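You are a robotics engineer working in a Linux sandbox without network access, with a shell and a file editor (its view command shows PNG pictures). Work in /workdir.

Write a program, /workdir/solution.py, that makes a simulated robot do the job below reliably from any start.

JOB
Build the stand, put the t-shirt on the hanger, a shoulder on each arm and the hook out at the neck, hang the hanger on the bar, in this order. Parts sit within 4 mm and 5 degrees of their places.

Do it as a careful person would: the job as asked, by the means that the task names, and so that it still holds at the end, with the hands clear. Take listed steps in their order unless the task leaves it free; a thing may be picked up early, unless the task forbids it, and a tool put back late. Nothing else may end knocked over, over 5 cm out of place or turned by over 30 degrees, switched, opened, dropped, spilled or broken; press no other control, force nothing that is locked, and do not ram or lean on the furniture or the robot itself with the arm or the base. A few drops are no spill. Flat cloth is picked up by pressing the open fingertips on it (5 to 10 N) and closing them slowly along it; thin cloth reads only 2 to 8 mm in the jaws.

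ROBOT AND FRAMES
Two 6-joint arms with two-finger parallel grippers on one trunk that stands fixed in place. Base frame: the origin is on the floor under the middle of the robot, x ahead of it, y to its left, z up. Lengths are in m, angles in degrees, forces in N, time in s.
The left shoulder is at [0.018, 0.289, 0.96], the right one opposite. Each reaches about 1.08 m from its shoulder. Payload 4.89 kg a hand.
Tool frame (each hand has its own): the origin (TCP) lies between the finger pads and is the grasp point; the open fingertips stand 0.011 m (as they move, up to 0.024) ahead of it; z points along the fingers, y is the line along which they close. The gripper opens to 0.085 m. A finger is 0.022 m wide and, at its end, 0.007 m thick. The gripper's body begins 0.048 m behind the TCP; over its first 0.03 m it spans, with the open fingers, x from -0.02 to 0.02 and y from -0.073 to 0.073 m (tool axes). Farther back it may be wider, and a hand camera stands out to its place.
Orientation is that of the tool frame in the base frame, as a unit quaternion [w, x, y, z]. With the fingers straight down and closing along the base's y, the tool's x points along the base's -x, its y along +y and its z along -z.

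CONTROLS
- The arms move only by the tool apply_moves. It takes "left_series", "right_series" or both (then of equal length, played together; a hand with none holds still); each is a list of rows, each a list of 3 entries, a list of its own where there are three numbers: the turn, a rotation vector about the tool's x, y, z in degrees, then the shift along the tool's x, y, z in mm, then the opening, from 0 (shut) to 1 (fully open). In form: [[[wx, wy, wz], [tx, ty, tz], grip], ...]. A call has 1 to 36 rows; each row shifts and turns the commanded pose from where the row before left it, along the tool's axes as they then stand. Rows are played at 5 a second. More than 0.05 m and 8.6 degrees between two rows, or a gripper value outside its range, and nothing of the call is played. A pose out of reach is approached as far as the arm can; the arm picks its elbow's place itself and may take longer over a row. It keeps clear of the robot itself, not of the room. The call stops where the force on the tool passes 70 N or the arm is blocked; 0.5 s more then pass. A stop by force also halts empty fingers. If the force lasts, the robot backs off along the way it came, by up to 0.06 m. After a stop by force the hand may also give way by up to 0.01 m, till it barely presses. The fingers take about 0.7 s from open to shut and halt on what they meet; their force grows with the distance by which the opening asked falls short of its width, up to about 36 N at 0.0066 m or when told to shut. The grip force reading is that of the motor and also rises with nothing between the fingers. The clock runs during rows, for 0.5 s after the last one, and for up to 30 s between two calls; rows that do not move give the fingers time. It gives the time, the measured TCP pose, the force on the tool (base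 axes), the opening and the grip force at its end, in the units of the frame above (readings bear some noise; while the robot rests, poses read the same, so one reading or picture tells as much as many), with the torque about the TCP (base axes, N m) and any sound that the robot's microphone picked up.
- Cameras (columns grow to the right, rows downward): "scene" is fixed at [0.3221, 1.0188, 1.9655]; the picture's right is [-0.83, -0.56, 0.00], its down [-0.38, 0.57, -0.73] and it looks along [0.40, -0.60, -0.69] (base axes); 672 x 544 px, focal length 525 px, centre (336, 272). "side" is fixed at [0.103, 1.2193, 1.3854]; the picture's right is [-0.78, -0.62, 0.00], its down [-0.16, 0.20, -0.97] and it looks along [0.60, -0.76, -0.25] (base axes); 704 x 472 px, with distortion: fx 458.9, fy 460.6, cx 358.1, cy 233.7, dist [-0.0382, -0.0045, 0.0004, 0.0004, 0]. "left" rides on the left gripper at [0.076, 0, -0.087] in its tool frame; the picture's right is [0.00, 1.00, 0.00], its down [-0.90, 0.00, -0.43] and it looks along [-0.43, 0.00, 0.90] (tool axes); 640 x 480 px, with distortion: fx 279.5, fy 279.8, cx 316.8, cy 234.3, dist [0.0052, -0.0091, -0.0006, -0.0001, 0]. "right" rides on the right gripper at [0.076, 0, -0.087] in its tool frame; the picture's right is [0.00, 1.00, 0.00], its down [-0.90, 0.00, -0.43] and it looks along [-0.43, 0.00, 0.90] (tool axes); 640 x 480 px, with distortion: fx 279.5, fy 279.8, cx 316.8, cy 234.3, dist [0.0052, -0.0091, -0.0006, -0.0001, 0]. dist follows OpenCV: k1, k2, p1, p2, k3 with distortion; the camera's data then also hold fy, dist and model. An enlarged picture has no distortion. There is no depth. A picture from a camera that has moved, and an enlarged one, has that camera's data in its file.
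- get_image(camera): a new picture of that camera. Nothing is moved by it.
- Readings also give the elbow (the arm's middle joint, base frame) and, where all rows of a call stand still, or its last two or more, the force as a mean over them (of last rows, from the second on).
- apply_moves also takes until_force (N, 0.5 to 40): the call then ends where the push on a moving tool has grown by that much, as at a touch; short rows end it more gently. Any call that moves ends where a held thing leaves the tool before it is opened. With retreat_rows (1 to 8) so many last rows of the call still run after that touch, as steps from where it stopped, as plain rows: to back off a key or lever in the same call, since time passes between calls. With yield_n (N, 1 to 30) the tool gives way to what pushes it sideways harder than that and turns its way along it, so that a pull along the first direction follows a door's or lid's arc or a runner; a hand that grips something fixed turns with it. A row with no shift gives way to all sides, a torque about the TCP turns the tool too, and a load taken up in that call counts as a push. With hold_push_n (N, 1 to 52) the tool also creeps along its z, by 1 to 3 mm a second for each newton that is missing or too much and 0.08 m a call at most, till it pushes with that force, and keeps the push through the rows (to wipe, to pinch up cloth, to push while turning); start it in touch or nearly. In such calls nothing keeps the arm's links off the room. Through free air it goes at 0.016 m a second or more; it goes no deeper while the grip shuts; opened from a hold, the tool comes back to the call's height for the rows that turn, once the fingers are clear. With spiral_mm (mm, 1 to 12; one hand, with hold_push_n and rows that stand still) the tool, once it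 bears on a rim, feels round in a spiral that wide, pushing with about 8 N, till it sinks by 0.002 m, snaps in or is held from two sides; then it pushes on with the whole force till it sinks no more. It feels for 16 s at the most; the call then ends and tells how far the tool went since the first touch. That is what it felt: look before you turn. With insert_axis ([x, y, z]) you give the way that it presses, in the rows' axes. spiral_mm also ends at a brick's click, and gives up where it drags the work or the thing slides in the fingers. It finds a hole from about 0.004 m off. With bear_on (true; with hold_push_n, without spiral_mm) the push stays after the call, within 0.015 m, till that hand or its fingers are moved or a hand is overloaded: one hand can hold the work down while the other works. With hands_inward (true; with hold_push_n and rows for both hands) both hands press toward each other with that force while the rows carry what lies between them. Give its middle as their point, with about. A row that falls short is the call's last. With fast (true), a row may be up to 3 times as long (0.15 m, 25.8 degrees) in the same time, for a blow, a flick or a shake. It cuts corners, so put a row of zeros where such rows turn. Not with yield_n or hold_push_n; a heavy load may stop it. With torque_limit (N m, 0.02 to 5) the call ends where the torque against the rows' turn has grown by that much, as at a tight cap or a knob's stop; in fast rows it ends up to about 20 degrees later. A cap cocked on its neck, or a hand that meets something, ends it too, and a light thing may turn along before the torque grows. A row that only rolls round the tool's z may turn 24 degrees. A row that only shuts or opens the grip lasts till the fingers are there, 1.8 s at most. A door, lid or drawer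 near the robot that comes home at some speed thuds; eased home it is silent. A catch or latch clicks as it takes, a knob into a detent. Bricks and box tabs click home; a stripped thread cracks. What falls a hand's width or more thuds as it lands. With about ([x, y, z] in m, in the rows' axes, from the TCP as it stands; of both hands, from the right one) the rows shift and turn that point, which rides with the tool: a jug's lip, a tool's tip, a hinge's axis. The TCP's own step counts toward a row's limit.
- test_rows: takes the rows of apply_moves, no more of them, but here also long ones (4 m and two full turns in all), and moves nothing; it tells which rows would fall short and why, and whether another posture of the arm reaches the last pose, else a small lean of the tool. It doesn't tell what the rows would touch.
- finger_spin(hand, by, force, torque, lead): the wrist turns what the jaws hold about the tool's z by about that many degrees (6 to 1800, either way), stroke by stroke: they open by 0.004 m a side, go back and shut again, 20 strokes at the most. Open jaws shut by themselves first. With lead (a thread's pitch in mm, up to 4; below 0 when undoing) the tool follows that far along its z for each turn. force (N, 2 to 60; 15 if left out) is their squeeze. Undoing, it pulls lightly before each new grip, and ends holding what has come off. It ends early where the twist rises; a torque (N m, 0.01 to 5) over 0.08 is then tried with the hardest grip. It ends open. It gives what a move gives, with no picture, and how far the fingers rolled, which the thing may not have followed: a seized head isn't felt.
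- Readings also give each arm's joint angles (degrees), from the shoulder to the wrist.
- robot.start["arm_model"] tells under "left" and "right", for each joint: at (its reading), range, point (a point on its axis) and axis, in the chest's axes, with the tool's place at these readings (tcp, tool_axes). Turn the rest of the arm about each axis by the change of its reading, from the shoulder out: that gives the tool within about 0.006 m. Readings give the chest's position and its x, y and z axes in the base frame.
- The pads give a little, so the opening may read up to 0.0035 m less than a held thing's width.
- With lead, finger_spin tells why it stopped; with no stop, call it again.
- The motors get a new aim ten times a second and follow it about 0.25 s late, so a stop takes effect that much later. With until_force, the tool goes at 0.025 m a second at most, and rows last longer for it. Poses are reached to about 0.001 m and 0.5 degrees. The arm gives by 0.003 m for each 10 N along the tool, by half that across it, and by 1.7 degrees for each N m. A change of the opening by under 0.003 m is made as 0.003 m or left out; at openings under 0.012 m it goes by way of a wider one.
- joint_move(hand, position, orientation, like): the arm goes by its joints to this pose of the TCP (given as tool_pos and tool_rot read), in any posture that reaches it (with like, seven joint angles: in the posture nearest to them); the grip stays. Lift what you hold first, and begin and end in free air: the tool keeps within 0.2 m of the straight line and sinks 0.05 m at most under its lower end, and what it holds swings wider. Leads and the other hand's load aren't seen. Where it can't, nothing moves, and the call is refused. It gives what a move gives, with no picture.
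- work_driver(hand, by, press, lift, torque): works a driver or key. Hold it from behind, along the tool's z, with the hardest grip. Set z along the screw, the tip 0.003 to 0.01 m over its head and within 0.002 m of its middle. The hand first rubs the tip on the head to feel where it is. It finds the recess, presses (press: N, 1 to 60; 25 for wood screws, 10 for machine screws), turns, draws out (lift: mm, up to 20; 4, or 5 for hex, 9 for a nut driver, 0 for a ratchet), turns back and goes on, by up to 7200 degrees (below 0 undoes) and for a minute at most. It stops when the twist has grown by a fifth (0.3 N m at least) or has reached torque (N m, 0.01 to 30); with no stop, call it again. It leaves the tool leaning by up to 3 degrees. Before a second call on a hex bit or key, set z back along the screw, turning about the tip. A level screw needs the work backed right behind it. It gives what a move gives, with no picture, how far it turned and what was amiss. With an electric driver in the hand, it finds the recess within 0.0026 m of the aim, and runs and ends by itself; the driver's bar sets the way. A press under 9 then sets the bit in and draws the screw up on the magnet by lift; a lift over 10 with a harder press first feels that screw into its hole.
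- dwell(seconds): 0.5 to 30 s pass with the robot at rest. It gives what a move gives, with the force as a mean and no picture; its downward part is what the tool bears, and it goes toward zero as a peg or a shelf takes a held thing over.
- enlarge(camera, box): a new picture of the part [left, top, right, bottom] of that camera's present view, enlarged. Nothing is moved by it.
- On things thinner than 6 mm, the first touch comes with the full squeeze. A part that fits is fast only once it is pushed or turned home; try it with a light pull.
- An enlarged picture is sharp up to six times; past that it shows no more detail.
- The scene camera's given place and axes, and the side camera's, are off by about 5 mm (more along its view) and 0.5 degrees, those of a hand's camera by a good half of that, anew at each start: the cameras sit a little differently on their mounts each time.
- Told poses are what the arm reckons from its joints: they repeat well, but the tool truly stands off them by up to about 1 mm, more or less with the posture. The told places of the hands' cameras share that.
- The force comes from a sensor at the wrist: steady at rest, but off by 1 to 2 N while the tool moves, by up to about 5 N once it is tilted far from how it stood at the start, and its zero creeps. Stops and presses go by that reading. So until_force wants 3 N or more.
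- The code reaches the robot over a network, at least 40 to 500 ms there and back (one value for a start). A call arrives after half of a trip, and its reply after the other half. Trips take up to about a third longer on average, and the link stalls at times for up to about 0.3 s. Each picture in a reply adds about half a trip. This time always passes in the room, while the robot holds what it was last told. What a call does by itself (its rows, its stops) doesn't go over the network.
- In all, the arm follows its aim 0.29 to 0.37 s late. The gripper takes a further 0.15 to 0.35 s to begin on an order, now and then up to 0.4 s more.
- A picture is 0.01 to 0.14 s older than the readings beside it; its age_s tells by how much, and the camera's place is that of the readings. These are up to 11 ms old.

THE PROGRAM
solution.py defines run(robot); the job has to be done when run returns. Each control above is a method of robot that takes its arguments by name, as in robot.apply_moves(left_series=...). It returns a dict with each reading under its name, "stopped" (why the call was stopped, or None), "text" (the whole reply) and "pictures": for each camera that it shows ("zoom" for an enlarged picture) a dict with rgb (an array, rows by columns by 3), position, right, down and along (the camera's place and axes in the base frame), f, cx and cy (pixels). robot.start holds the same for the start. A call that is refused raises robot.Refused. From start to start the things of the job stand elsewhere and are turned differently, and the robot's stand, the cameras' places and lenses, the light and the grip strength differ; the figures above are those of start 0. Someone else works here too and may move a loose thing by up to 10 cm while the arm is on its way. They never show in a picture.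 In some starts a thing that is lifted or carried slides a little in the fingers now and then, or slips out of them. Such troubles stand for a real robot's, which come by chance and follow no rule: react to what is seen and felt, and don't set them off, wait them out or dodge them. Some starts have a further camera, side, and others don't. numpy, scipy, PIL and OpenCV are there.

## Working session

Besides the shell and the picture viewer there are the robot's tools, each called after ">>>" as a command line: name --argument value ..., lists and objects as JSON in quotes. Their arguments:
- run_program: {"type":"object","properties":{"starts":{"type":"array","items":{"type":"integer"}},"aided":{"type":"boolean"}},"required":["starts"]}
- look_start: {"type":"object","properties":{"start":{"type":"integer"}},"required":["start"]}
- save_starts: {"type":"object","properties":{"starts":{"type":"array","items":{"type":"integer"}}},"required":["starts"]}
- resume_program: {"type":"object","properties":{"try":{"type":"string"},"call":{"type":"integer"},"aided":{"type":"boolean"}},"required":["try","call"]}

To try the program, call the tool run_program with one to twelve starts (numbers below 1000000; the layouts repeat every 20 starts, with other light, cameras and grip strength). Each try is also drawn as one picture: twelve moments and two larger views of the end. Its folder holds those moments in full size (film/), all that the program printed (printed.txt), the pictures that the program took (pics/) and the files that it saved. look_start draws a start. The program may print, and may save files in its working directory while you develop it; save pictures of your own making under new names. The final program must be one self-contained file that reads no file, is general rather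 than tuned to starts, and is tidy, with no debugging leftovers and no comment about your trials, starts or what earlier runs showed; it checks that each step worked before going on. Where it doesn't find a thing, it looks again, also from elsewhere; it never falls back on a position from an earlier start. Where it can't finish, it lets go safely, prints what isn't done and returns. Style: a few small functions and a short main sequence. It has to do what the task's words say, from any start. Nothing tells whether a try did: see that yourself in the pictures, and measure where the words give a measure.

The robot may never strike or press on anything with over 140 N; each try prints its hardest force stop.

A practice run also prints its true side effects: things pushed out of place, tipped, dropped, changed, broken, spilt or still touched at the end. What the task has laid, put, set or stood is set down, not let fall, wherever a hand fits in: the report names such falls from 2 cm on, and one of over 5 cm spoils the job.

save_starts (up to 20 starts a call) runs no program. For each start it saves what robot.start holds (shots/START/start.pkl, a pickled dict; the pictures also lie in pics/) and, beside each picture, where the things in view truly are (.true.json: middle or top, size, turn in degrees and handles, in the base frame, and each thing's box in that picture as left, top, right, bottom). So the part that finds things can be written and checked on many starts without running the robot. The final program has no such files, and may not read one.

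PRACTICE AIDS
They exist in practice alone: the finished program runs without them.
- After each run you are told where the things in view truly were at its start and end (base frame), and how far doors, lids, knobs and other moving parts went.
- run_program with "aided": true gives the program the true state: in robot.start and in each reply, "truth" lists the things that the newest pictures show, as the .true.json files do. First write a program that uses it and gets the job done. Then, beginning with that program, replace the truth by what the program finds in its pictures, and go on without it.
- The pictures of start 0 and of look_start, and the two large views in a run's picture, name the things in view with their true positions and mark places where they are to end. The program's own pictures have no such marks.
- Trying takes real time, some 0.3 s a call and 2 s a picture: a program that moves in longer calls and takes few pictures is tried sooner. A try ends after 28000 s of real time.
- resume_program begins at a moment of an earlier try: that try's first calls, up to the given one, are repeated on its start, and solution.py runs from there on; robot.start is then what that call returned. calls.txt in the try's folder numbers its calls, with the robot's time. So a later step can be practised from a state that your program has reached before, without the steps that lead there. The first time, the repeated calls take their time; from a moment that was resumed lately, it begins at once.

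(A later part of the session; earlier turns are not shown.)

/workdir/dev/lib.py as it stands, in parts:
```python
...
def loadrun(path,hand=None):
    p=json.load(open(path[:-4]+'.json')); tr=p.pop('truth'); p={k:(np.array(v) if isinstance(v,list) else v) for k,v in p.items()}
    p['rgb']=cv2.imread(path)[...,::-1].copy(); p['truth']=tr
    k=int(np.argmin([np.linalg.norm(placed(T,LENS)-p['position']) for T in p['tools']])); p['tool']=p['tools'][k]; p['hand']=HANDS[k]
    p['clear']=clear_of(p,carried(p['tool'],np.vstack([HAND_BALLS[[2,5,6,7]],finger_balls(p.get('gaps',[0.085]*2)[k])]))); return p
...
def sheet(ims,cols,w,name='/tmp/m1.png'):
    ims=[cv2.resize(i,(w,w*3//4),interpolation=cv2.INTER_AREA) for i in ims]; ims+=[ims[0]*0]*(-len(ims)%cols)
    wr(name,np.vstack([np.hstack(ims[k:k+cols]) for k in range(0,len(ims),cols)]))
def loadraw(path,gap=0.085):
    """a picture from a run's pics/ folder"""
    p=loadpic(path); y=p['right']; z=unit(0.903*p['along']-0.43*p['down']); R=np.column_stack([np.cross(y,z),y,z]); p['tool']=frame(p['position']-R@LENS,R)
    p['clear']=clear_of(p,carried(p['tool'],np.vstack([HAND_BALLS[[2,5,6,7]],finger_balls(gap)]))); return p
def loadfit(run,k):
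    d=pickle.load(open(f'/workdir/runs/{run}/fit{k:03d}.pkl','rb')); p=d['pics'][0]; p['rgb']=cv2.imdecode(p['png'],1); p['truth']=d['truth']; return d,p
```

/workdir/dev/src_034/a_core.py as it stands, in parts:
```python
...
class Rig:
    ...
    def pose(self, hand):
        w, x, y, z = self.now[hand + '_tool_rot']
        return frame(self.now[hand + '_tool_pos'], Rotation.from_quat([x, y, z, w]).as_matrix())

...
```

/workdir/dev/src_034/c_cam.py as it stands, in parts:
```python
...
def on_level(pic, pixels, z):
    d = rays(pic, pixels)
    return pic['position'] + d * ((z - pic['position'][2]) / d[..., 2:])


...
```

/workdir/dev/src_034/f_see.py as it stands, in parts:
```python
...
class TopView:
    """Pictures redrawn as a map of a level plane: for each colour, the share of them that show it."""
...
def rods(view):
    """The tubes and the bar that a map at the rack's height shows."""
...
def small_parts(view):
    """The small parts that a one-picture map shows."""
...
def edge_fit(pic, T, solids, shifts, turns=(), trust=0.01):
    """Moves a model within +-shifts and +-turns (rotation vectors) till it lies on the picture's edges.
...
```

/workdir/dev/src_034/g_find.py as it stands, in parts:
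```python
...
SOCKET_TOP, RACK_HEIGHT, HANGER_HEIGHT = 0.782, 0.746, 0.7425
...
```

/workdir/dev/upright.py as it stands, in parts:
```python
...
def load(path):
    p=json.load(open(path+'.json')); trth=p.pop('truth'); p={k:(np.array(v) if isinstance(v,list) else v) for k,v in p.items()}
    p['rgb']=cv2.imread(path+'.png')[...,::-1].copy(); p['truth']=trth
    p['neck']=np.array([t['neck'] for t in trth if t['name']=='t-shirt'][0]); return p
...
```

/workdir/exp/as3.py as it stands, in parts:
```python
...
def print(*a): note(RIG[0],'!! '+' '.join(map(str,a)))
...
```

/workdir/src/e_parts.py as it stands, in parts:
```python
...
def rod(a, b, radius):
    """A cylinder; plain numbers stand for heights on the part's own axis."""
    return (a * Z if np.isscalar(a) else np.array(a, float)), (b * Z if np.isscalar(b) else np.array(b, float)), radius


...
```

View /tmp/m1.png

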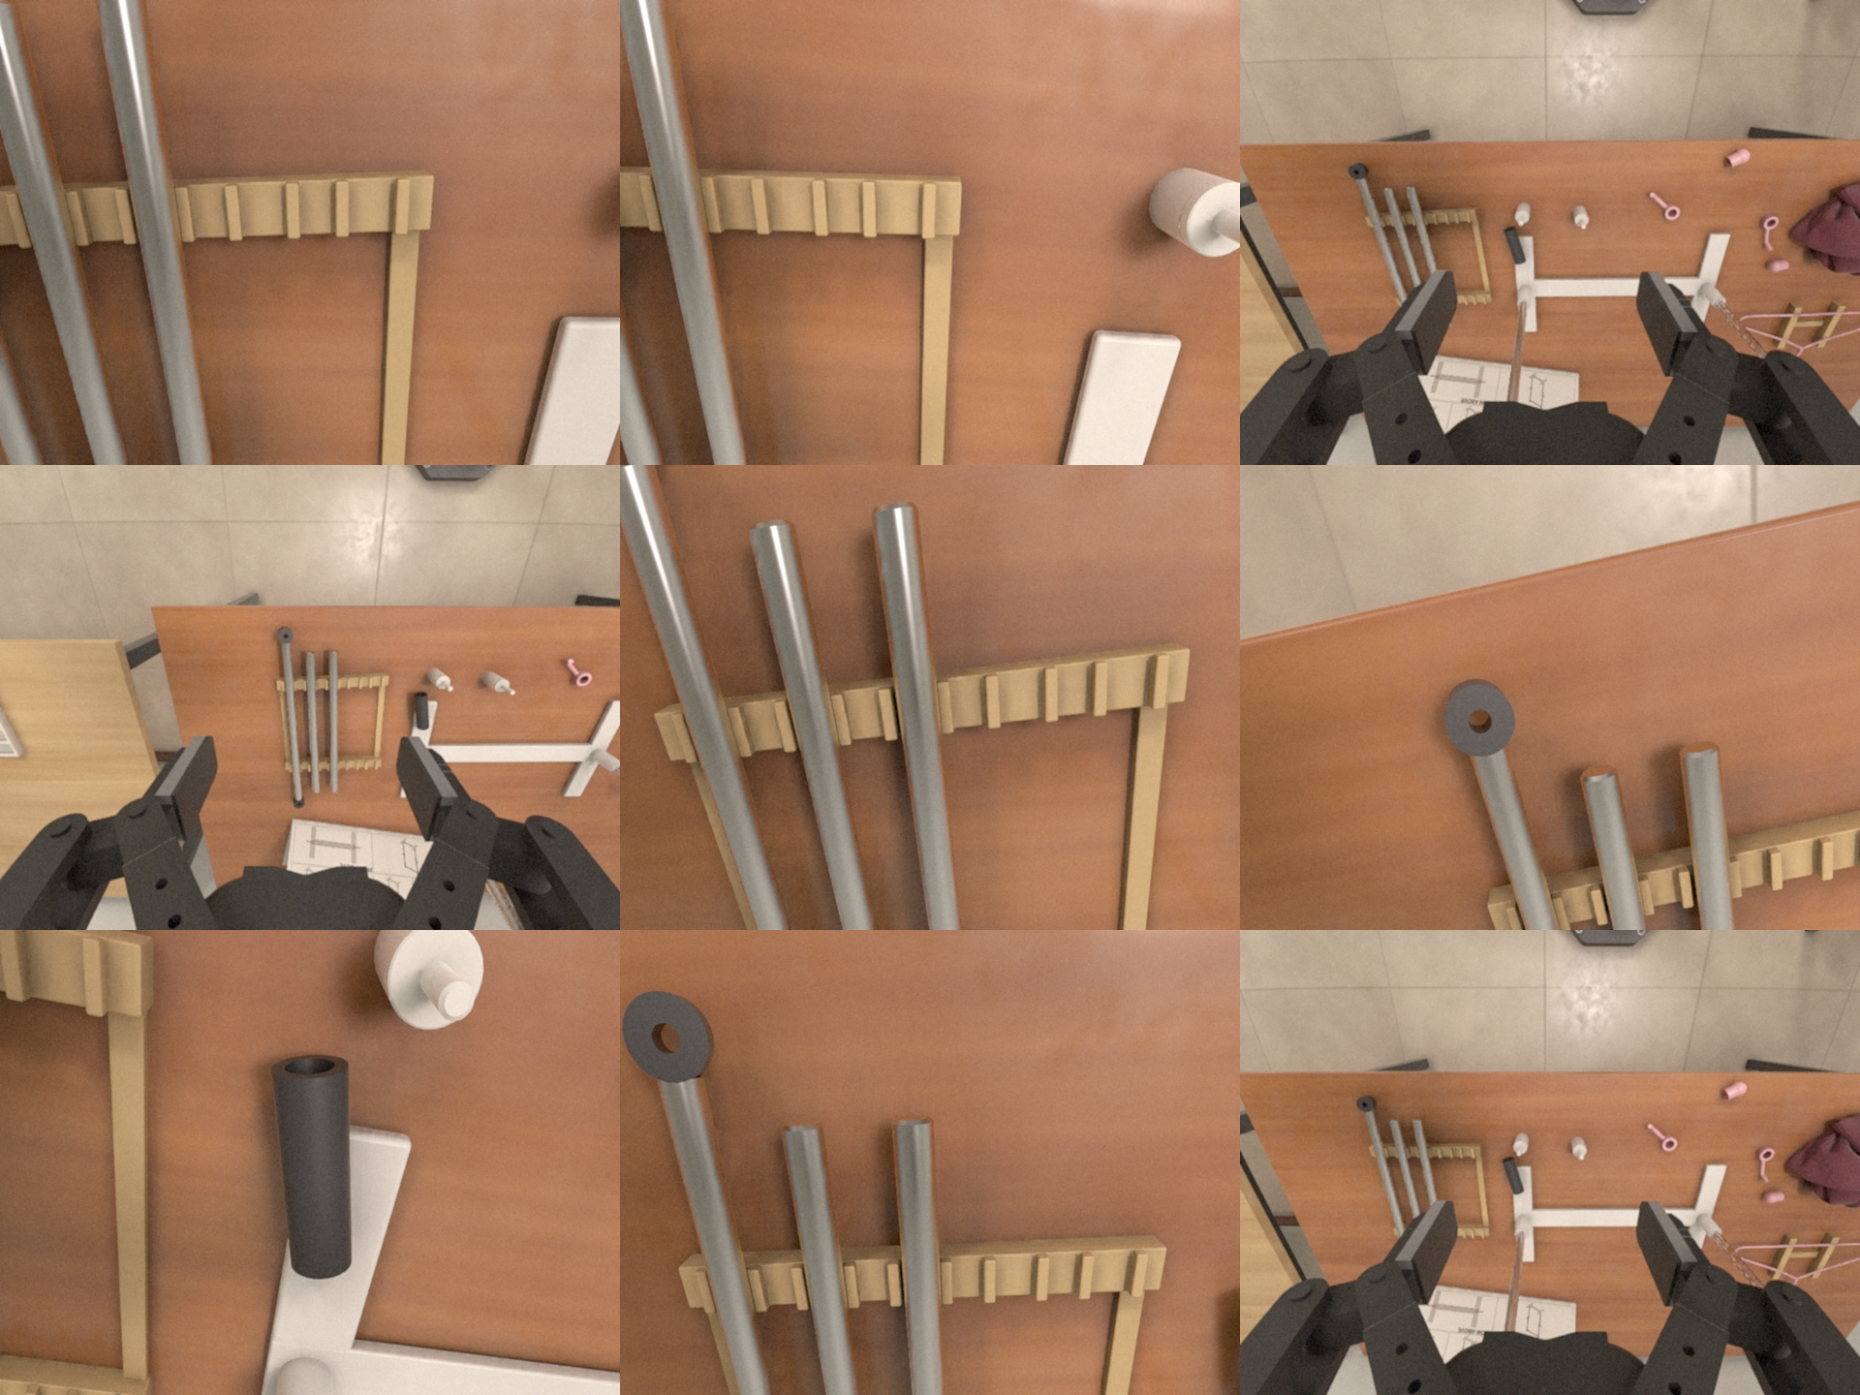

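```bash
cd /workdir && ls runs/034_start322/pics | grep png | head -20 | tr '\n' ' '; cat > /tmp/t1.py <<'E'
exec(open('dev/lib.py').read())
d='runs/034_start322/pics/'
fs=sorted(f for f in glob.glob(d+'*_right.png') if '000_' not in f)
for f in fs[:2]+[d+n+'_right.png' for n in '133 135 152 155 173 175 193 195'.split()]:
    pic=loadraw(f)
    small=small_parts(TopView([pic], [*pic['position'][:2], 0.735] + 0.1 * X, (0.3, 0.36), 0.0012))
    long=rods(TopView([pic], [*pic['position'][:2], RACK_HEIGHT] + 0.2 * X, (0.45, 0.45), 0.003))
    print(f[-13:],' '.join(f"{p.kind}{'^' if p.pose[2,2]>.9 else ''}{p.middle[:2].round(3)}{p.score:.2f}" for p in long+small if p.kind not in('hook','knob','head')))
E
python3 /tmp/t1.py
```

```text
000_left.png 000_right.png 000_scene.png 000_side.png 002_zoom.png 004_zoom.png 008_left.png 010_left.png 015_right.png 017_right.png 022_zoom.png 042_zoom.png 044_zoom.png 059_zoom.png 070_zoom.png 072_zoom.png 086_zoom.png 094_zoom.png 097_zoom.png 110_zoom.png 015_right.png tube[ 0.815 -0.502]0.98 bar^[ 0.817 -0.542]0.93 joiner^[ 0.716 -0.369]0.78 joiner^[0.65  0.206]0.76 joiner^[ 0.718 -0.405]0.75 joiner^[ 0.681 -0.108]0.73
017_right.png tube[ 0.815 -0.463]1.00 tube[ 0.813 -0.421]1.00 tube[ 0.817 -0.505]1.00 bar^[ 0.818 -0.546]0.89 tube[ 0.811 -0.379]1.00 joiner[ 0.691 -0.085]0.84 joiner^[ 0.615 -0.54 ]0.73
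133_right.png joiner[ 0.774 -0.288]0.82 joiner^[ 0.606 -0.516]0.82
135_right.png tube[ 0.817 -0.505]1.00 bar^[ 0.818 -0.546]0.90 tube[ 0.815 -0.462]1.00 joiner^[ 0.607 -0.552]0.74
152_right.png tube[ 0.815 -0.459]0.77 joiner[ 0.772 -0.288]0.91
155_right.png tube[ 0.814 -0.461]0.74 joiner[ 0.774 -0.287]0.88 joiner^[ 0.617 -0.525]0.82 joiner^[ 0.722 -0.501]0.77
173_right.png tube[ 0.819 -0.457]1.00 joiner[ 0.772 -0.289]0.88
175_right.png joiner[ 0.774 -0.287]0.87 joiner^[ 0.62  -0.517]0.84 joiner^[ 0.726 -0.498]0.67
193_right.png tube[ 0.819 -0.497]0.97 bar^[ 0.823 -0.538]0.89 joiner[ 0.772 -0.287]0.91
195_right.png tube[ 0.822 -0.499]1.00 tube[ 0.822 -0.459]1.00 bar^[ 0.824 -0.542]0.86 joiner[ 0.775 -0.286]0.91 joiner^[ 0.619 -0.526]0.74
```

```bash
cd /workdir && cat > /tmp/t1.py <<'E'
exec(open('dev/lib.py').read())
out=[]
for d in sorted(glob.glob('runs/03[04]_*')+glob.glob('runs/029_*')):
    o=[]
    for f in sorted(glob.glob(d+'/fit0[0-6]*.pkl')):
        D=pickle.load(open(f,'rb'))
        if len(D['solids'])==1 and abs(D['solids'][0][0][2]-0.06)<1e-6:
            D,p=loadfit(d[5:],int(f[-7:-4]))
            s,R=edge_fit(p,D['T'],[rod(0.06, 0.076, 0.0125),rod(0.0759,0.076,0.00845)],D['shifts'])
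            s2,R=edge_fit(p,D['T'],[rod(0.0759, 0.076, 0.0125),rod(0.0759,0.076,0.00845)],D['shifts'])
            o.append(f"{D['score']*100:.0f}/{s*100:.0f}/{s2*100:.0f}")
    print(d[-3:],*o)
E
python3 /tmp/t1.py
```

```text
200
201
204
206
207
209
213
214
215
217
219
228
300 89/90/90 89/90/91
301 90/91/91 50/40/42 77/65/62 88/89/89
302 90/88/88 49/44/46 47/39/46 88/90/91
303 91/91/92 88/91/92
304 92/92/92 89/90/92
305 91/92/92 88/90/91
306 80/86/93 90/91/92 83/88/93 90/92/92
307 90/91/91 59/42/41 79/67/65 87/90/90
308 91/90/90 88/90/91
309 92/92/91 64/47/45 81/65/63 87/90/92
310 91/91/92 91/93/93
311 91/91/91 90/91/92
312 89/89/89 88/90/91
313 90/91/91 89/91/92
314 90/91/91 89/91/92
315 92/93/93 91/92/92 67/52/48 89/92/91 81/67/63 92/94/93 73/50/45 89/91/93
316 92/92/92 48/44/46 90/92/92
317 90/91/91 90/92/93
318 92/92/92 90/92/93
319 89/91/91 87/89/88 74/58/55 89/92/91 82/72/69 91/92/93
322 91/91/91 51/45/46 49/43/47 90/91/92 73/53/51 75/55/51 17/15/16 61/53/54 73/53/52 75/57/53
325 92/92/92 89/91/92
328 92/92/92 88/89/91
331 92/92/92 89/90/91
```

```bash
cd /workdir && ls dev; cat dev/fake.py; cat dev/patch.py; cat /tmp/F.sed /tmp/G.sed
```

```text
barfit.py
barfit2.py
bench.py
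clear.py
ed.py
fake.py
fits.py
g.sh
hfit.py
j_shirt_S2.py
j_shirt_planS.py
kin.py
lib.py
m.png
m2.png
mont.py
necks.py
patch.py
percept.py
place.py
relocate.py
replay.py
scenes0.png
scenes1.png
shirtlog.py
short.py
show.py
src_018
src_022
src_024
src_025
src_025b
src_026
src_028
src_029
src_030
src_034
t1.py
upright.py
vf.py
"""kinematic dry run of solution.py: python3 dev/fake.py START"""
import sys,pickle,json,glob,numpy as np,os,time
src=open('/workdir/solution.py').read(); G={}; exec(compile(src,'solution.py','exec'),G)
from scipy.spatial.transform import Rotation
os.makedirs('/tmp/fk',exist_ok=True); os.chdir('/tmp/fk')
if os.path.exists('log.txt'): os.remove('log.txt')
G['keep']=lambda *a: None
if os.path.exists('/workdir/dev/patch.py'): exec(open('/workdir/dev/patch.py').read(),G)
class Fake:
    class Refused(Exception): pass
    def __init__(s,n):
        s.n=n
        s.start=pickle.load(open(f'/workdir/shots/{n}/start.pkl','rb'))
        th={}
        for f in glob.glob(f'/workdir/shots/{n}/pics/*.true.json'):
            for x in json.load(open(f))['things']: th[(x['name'],tuple(x['centre']))]=x
        s.start['truth']=list(th.values()); s.now=dict(s.start); s.now['text']=''
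        for t in s.start['truth']:
            if t['name']=='t-shirt': t['neck']=[0.627,0.178,1.085]
        s.T={h:G['Rig'](s).pose(h) for h in ('left','right')}; s.calls=0; s.width={'left':0.002,'right':0.002}
    def apply_moves(s,**a):
        s.calls+=1
        for h in s.T:
            for w,t,g in a.get(h+'_series',[]):
                assert np.linalg.norm(w)<8.6*(3 if a.get('fast') else 1)+1e-6 and np.linalg.norm(t)<50*(3 if a.get('fast') else 1)+1e-6
                s.T[h]=s.T[h]@G['frame'](np.array(t)/1000,Rotation.from_rotvec(np.radians(w)).as_matrix())
                s.now[h+'_finger_gap']=max(s.width[h],g*0.085)
            if a.get(h+'_series') and a.get('insert_axis'): s.T[h]=s.T[h]@G['frame'](np.array(a['insert_axis'])*G.get('SINK',0.013))
            q=G['joints_for'](h,s.T[h])
            if G['slack'](q)<0: sys.stderr.write(f'{s.n} {h} t={s.now["clock"]} bad {q}\n')
            x,y,z,w=Rotation.from_matrix(s.T[h][:3,:3]).as_quat()
            s.now[h+'_tool_rot']=[w,x,y,z]; s.now[h+'_tool_pos']=list(s.T[h][:3,3])
            if q is not None: s.now[h+'_joint angles']=list(np.insert(q,2,0))
        s.now['clock']=round(s.now['clock']+0.7+0.2*max(len(a.get(h+'_series',[])) for h in s.T),1)
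        return dict(s.now)
    def dwell(s,seconds): s.now['clock']+=seconds; return dict(s.now)
    def get_image(s,camera): return dict(s.now,pictures=s.start['pictures'])
    def enlarge(s,camera,box): return dict(s.now,pictures={'zoom':s.start['pictures'][camera]})
np.set_printoptions(precision=3,suppress=True,linewidth=200)
for n in sys.argv[1:]:
    import io,contextlib,traceback
    buf=io.StringIO(); r=Fake(int(n)); t0=time.time()
    try:
        with contextlib.redirect_stdout(buf): G['run'](r)
        print(n,'ok',r.now['clock'],'calls',r.calls,'cpu',round(time.time()-t0),buf.getvalue()[-int(os.environ.get("N",1400)):])
    except Exception as e:
        print(n,buf.getvalue()[-int(os.environ.get("N",1400)):]); tb=traceback.extract_tb(e.__traceback__); print(" > ".join(f"{f.name}:{f.lineno}" for f in tb[1:]), repr(e)[:200])
NAMES={'joiner':'tube joiner','hook':'side hook','head':'post head','knob':'end knob','tube':'steel tube','bar':'top bar','eye':'top bar','hanger':'hanger'}
def true_parts(th):
    out=[]
    for kind,name in list(NAMES.items())[:6]:
        for t in th:
            if t['name']!=name: continue
            c=np.array(t['centre']); y=t['yaw']
            if kind=='tube': T=frame(c,turn(Z,wrap(y+90,180)))@frame(-0.1675*X,turn(Y,90))
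            elif kind=='bar': T=frame(c-0.008*Z,turn(Z,y))
            elif kind=='hook': T=frame([*(c-0.025*heading(y))[:2],TABLE],turn(Z,y))@RESTS[kind][0]
            elif kind=='knob': T=frame([*(c+0.016*heading(y))[:2],TABLE],turn(Z,y+180))@RESTS[kind][0]
            else: T=frame([*c[:2],TABLE])
            out.append(Part(kind,T))
    return out
class _V:
    def __init__(s,*a): s.share={'purple':np.zeros((9,9))}
    def figure(s,*a): return 0,0
    def peak(s,*a):
        b=[t for t in TH if t['name']=='rail base'][0]; return 1,frame([*b['centre'][:2],0.732],turn(Z,b['yaw']+180))
    def point(s,p): c=[t for t in TH if t['name']=='t-shirt'][0]['centre']; return np.array([[c[0]+a,c[1]+b,0.732] for a in (-.05,0,.05) for b in (-.06,0,.06)])
TopView=_V
_survey=survey; _inspect=inspect
def survey(rig,attempt=0):
    global TH,small_parts,rods
    TH=rig.robot.start['truth']; parts=rig.loose or true_parts(TH)
    small_parts=lambda v:[p for p in rig.loose or parts if p.kind not in LONG]; rods=lambda v:[p for p in rig.loose or parts if p.kind in LONG]
    _survey(rig,attempt)
def edge_fit(pics,T,*a,**k): return 1,T
class _F: cost=0
def _ls(f,x,**a): r=_F(); r.x=x; return r
class optimize: least_squares=staticmethod(_ls)
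def clear_of(*a): return None
_co=close_on
def close_on(rig,hand,kind,T):
    rig.robot.width[hand]=0.0075 if kind=='hook' and abs(rig.pose(hand)[2,2])<0.5 else WIDTH[kind]
    _co(rig,hand,kind,T)
    G=np.linalg.inv(rig.held[hand].pose); print(f'{kind[:2]}{hand[0].upper()}{G[2,3]*1000:.0f}/{np.degrees(np.arccos(np.clip(-G[2,2],-1,1))):.0f}'+('r' if G[2,0]>0.5 else ''),end=' ')
_sd=set_down
def set_down(rig,hand): print('RELAY',end=' '); _sd(rig,hand)
def press_on(*a): return True
DRY=1
def slide_home(rig,hand,place,way): place(way); let_go(rig,hand)
_tv=views_of
def views_of(rig,hand,point,count):
    r=_tv(rig,hand,point,count); print('v'+'/'.join(f"{yaw_of(point-p['position']):.0f}^{np.degrees(np.arcsin(unit(p['position']-point)[2])):.0f}" for p in r),end=' '); return r
def zoom_on(rig,camera,point,size): return camera in HANDS and camera_at(rig,camera,rig.pose(camera))



def hangers(view):
    t=[t for t in TH if t['name']=='hanger'][0]
    return [Part('hanger',frame(np.r_[t['centre'][:2],HANGER_HEIGHT]+0.024*heading(t['yaw']+90),turn(Z,t['yaw']+180)@turn(X,90)))]
import builtins,os; print=builtins.print
MODE=os.environ.get('MODE','')
def note(rig,m):
    if '!!' in m or 'travel' in m: print(m)
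def keep(*a): pass
_play=Rig.play
def _pl(s,paths,*a,**k):
    if 'bar' in s.fixed and s.robot.now.get('watch'):
      worst=(1,)
      for i in range(len(next(iter(paths.values())))):
        q={h:joints_for(h,paths[h][i]) if h in paths else s.joints(h) for h in HANDS}
        for h in HANDS:
            if slack(q[h])<0: print('SLACK',h,s.now['clock'],i,q[h]); return _play(s,paths,*a,**k)
        for h in paths:
            r=Room(s,h,load=NOTHING,beside=arm_balls(OTHER[h],q[OTHER[h]],s.gap(OTHER[h]),NOTHING),without=['shirt']+s.loose); c=r.clearances(q[h]).min(1)[[1,2,3,0]]+[0,0,0,0.022]
            c[0]=min(c[0],distances(arm_balls(h,q[h],s.gap(h),load_of(s,h)),r.things).min())
            worst=min(worst,(round(c.min(),3),h,['things','arm','trunk','table'][int(c.argmin())],i))
      if worst[0]<0.012: print('CLOSE',float(worst[0]),*worst[1:],end='; ')
    return _play(s,paths,*a,**k)
Rig.play=_pl
def tension(rig): return 3 if 'nothread' in MODE and rig.now['clock']<200 else 15
_bs0=build_stand
def build_stand(rig):
    if 'full' in MODE: _bs0(rig)
    else:
        survey(rig); rig.loose=[p for p in rig.loose if p.kind=='hanger']
        for h in HANDS: raise_post(rig,h,1.462); rig.fixed[h,'hook']=Part('hook',frame(on_post(rig,h,1.108),turn(Z,yaw_of(rig.sockets[h]-rig.sockets[OTHER[h]])))).balls()
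        rig.fixed['bar'] = chain(*(on_post(rig, h, BAR_HEIGHT) for h in HANDS), 0.02)
        rig.robot.now['watch']=1
        if 'adjust' in MODE:
            with suppress(Failed): true_up(rig)
    rig.robot.now['watch']=1; rig.robot.width=dict.fromkeys(HANDS,0.002)
_lg0=let_go
def let_go(rig,hand,away=None): _lg0(rig,hand,away); rig.robot.width[hand]=0.002
def edge_fit(pic,T,solids,*a,**k):
    if 'adjust' in MODE and RIG[0].random.random()<0.45:
        if solids[0] is SOLIDS['hook'][0] and len(solids)==4: return 1,T@frame(0*Z,turn(Z,RIG[0].random.uniform(-20,20)))
        if len(solids)==6: return 1,T@frame(RIG[0].random.uniform(-0.025,0.025)*X,turn(Z,RIG[0].random.uniform(-3,3)))
    return 1,T
def sleeve_in(pics,near): return np.array([t for t in TH if t['name']=='t-shirt'][0]['corners'][0])
def lip_in(pic,spots):
    az=-90 if 'noneck' not in MODE else np.random.default_rng(int(RIG[0].now['clock'])//20).uniform(-170,-10)
    s=np.exp(-np.linalg.norm(spots-NECK_LEVEL-0.055*heading(az),axis=1)/0.01); SEEN.append(s); return s
_pc0=pinch_collar
def pinch_collar(rig,*a):
    rig.robot.width['right']=0 if 'nopinch' in MODE and rig.random.random()<0.8 else 0.002
    return _pc0(rig,*a)
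def neck_offset(pic,H): return RIG[0].random.choice([0.07,0.07,0])
def sleeve_edge(pic,H): return RIG[0].random.choice([-0.12,-0.2])
def cloth_on(pic,grid): return np.ones(3),0
_hw=hanging_way
def hanging_way(P): global LASTP; LASTP=P; return _hw(P)
_hu=hang_up
def hang_up(rig): _hu(rig); D=np.linalg.inv(rail(rig))@LASTP; print(f'at {D[1,3]:.2f} {yaw_of(D[:3,0]):.0f}',end=' ')
if 'giveup' in MODE:
    def _fail(rig): raise Failed('test')
    globals()[MODE.split('giveup:')[1]]=_fail
s/CLOSE -0.008 right things [0-9]*; //g; s/CLOSE 0.01[01]* left arm [12]; //g; s/ [0-9]*>/>/g; s/<hoist_sleeve>/H/g; s/<pinch_collar>/P/g; s/<lay_down>/L/g; s/<fetch_hanger>/F/g; s/<square_grip>/Q/g; s/<stretch>/S/g; s/<thread>/T/g; s/<lift_shirt>/U/g; s/<pass_hanger>/X/g; s/<centre_shirt>/C/g; s/ha[LR][-0-9\/r]* //g; s/<put_sleeve_down>/PSD/g; s/<put_hanger_back>/PHB/g
s/CLOSE -0.0[012][0-9]* (left|right) things [0-9]+; //g; s/<steer>/s/g; s/H P L F Q S T U X C/../
```

```bash
cd /workdir && ls runs/034_start312/miss*.png | head; cat > /tmp/t1.py <<'E'
exec(open('dev/lib.py').read())
ims=[]
for f in sorted(glob.glob('runs/034_start312/miss5*.png'))[:3]:
    p=loadrun(f); spot=on_level(p,np.array(p['rgb'].shape[1::-1])/2,0.735)
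    v=TopView([p],spot,(0.075,0.1),0.0005)
    ims+=[255*(p['rgb']/255.)**0.7,np.dstack([v.share['pink'],v.share['purple'],v.share['table']*0.3])*255]
sheet(ims,2,560)
E
python3 /tmp/t1.py
```

```text
runs/034_start312/miss1026.png
runs/034_start312/miss1054.png
runs/034_start312/miss1085.png
runs/034_start312/miss1135.png
runs/034_start312/miss1161.png
runs/034_start312/miss1188.png
runs/034_start312/miss506.png
runs/034_start312/miss532.png
runs/034_start312/miss580.png
runs/034_start312/miss610.png
```

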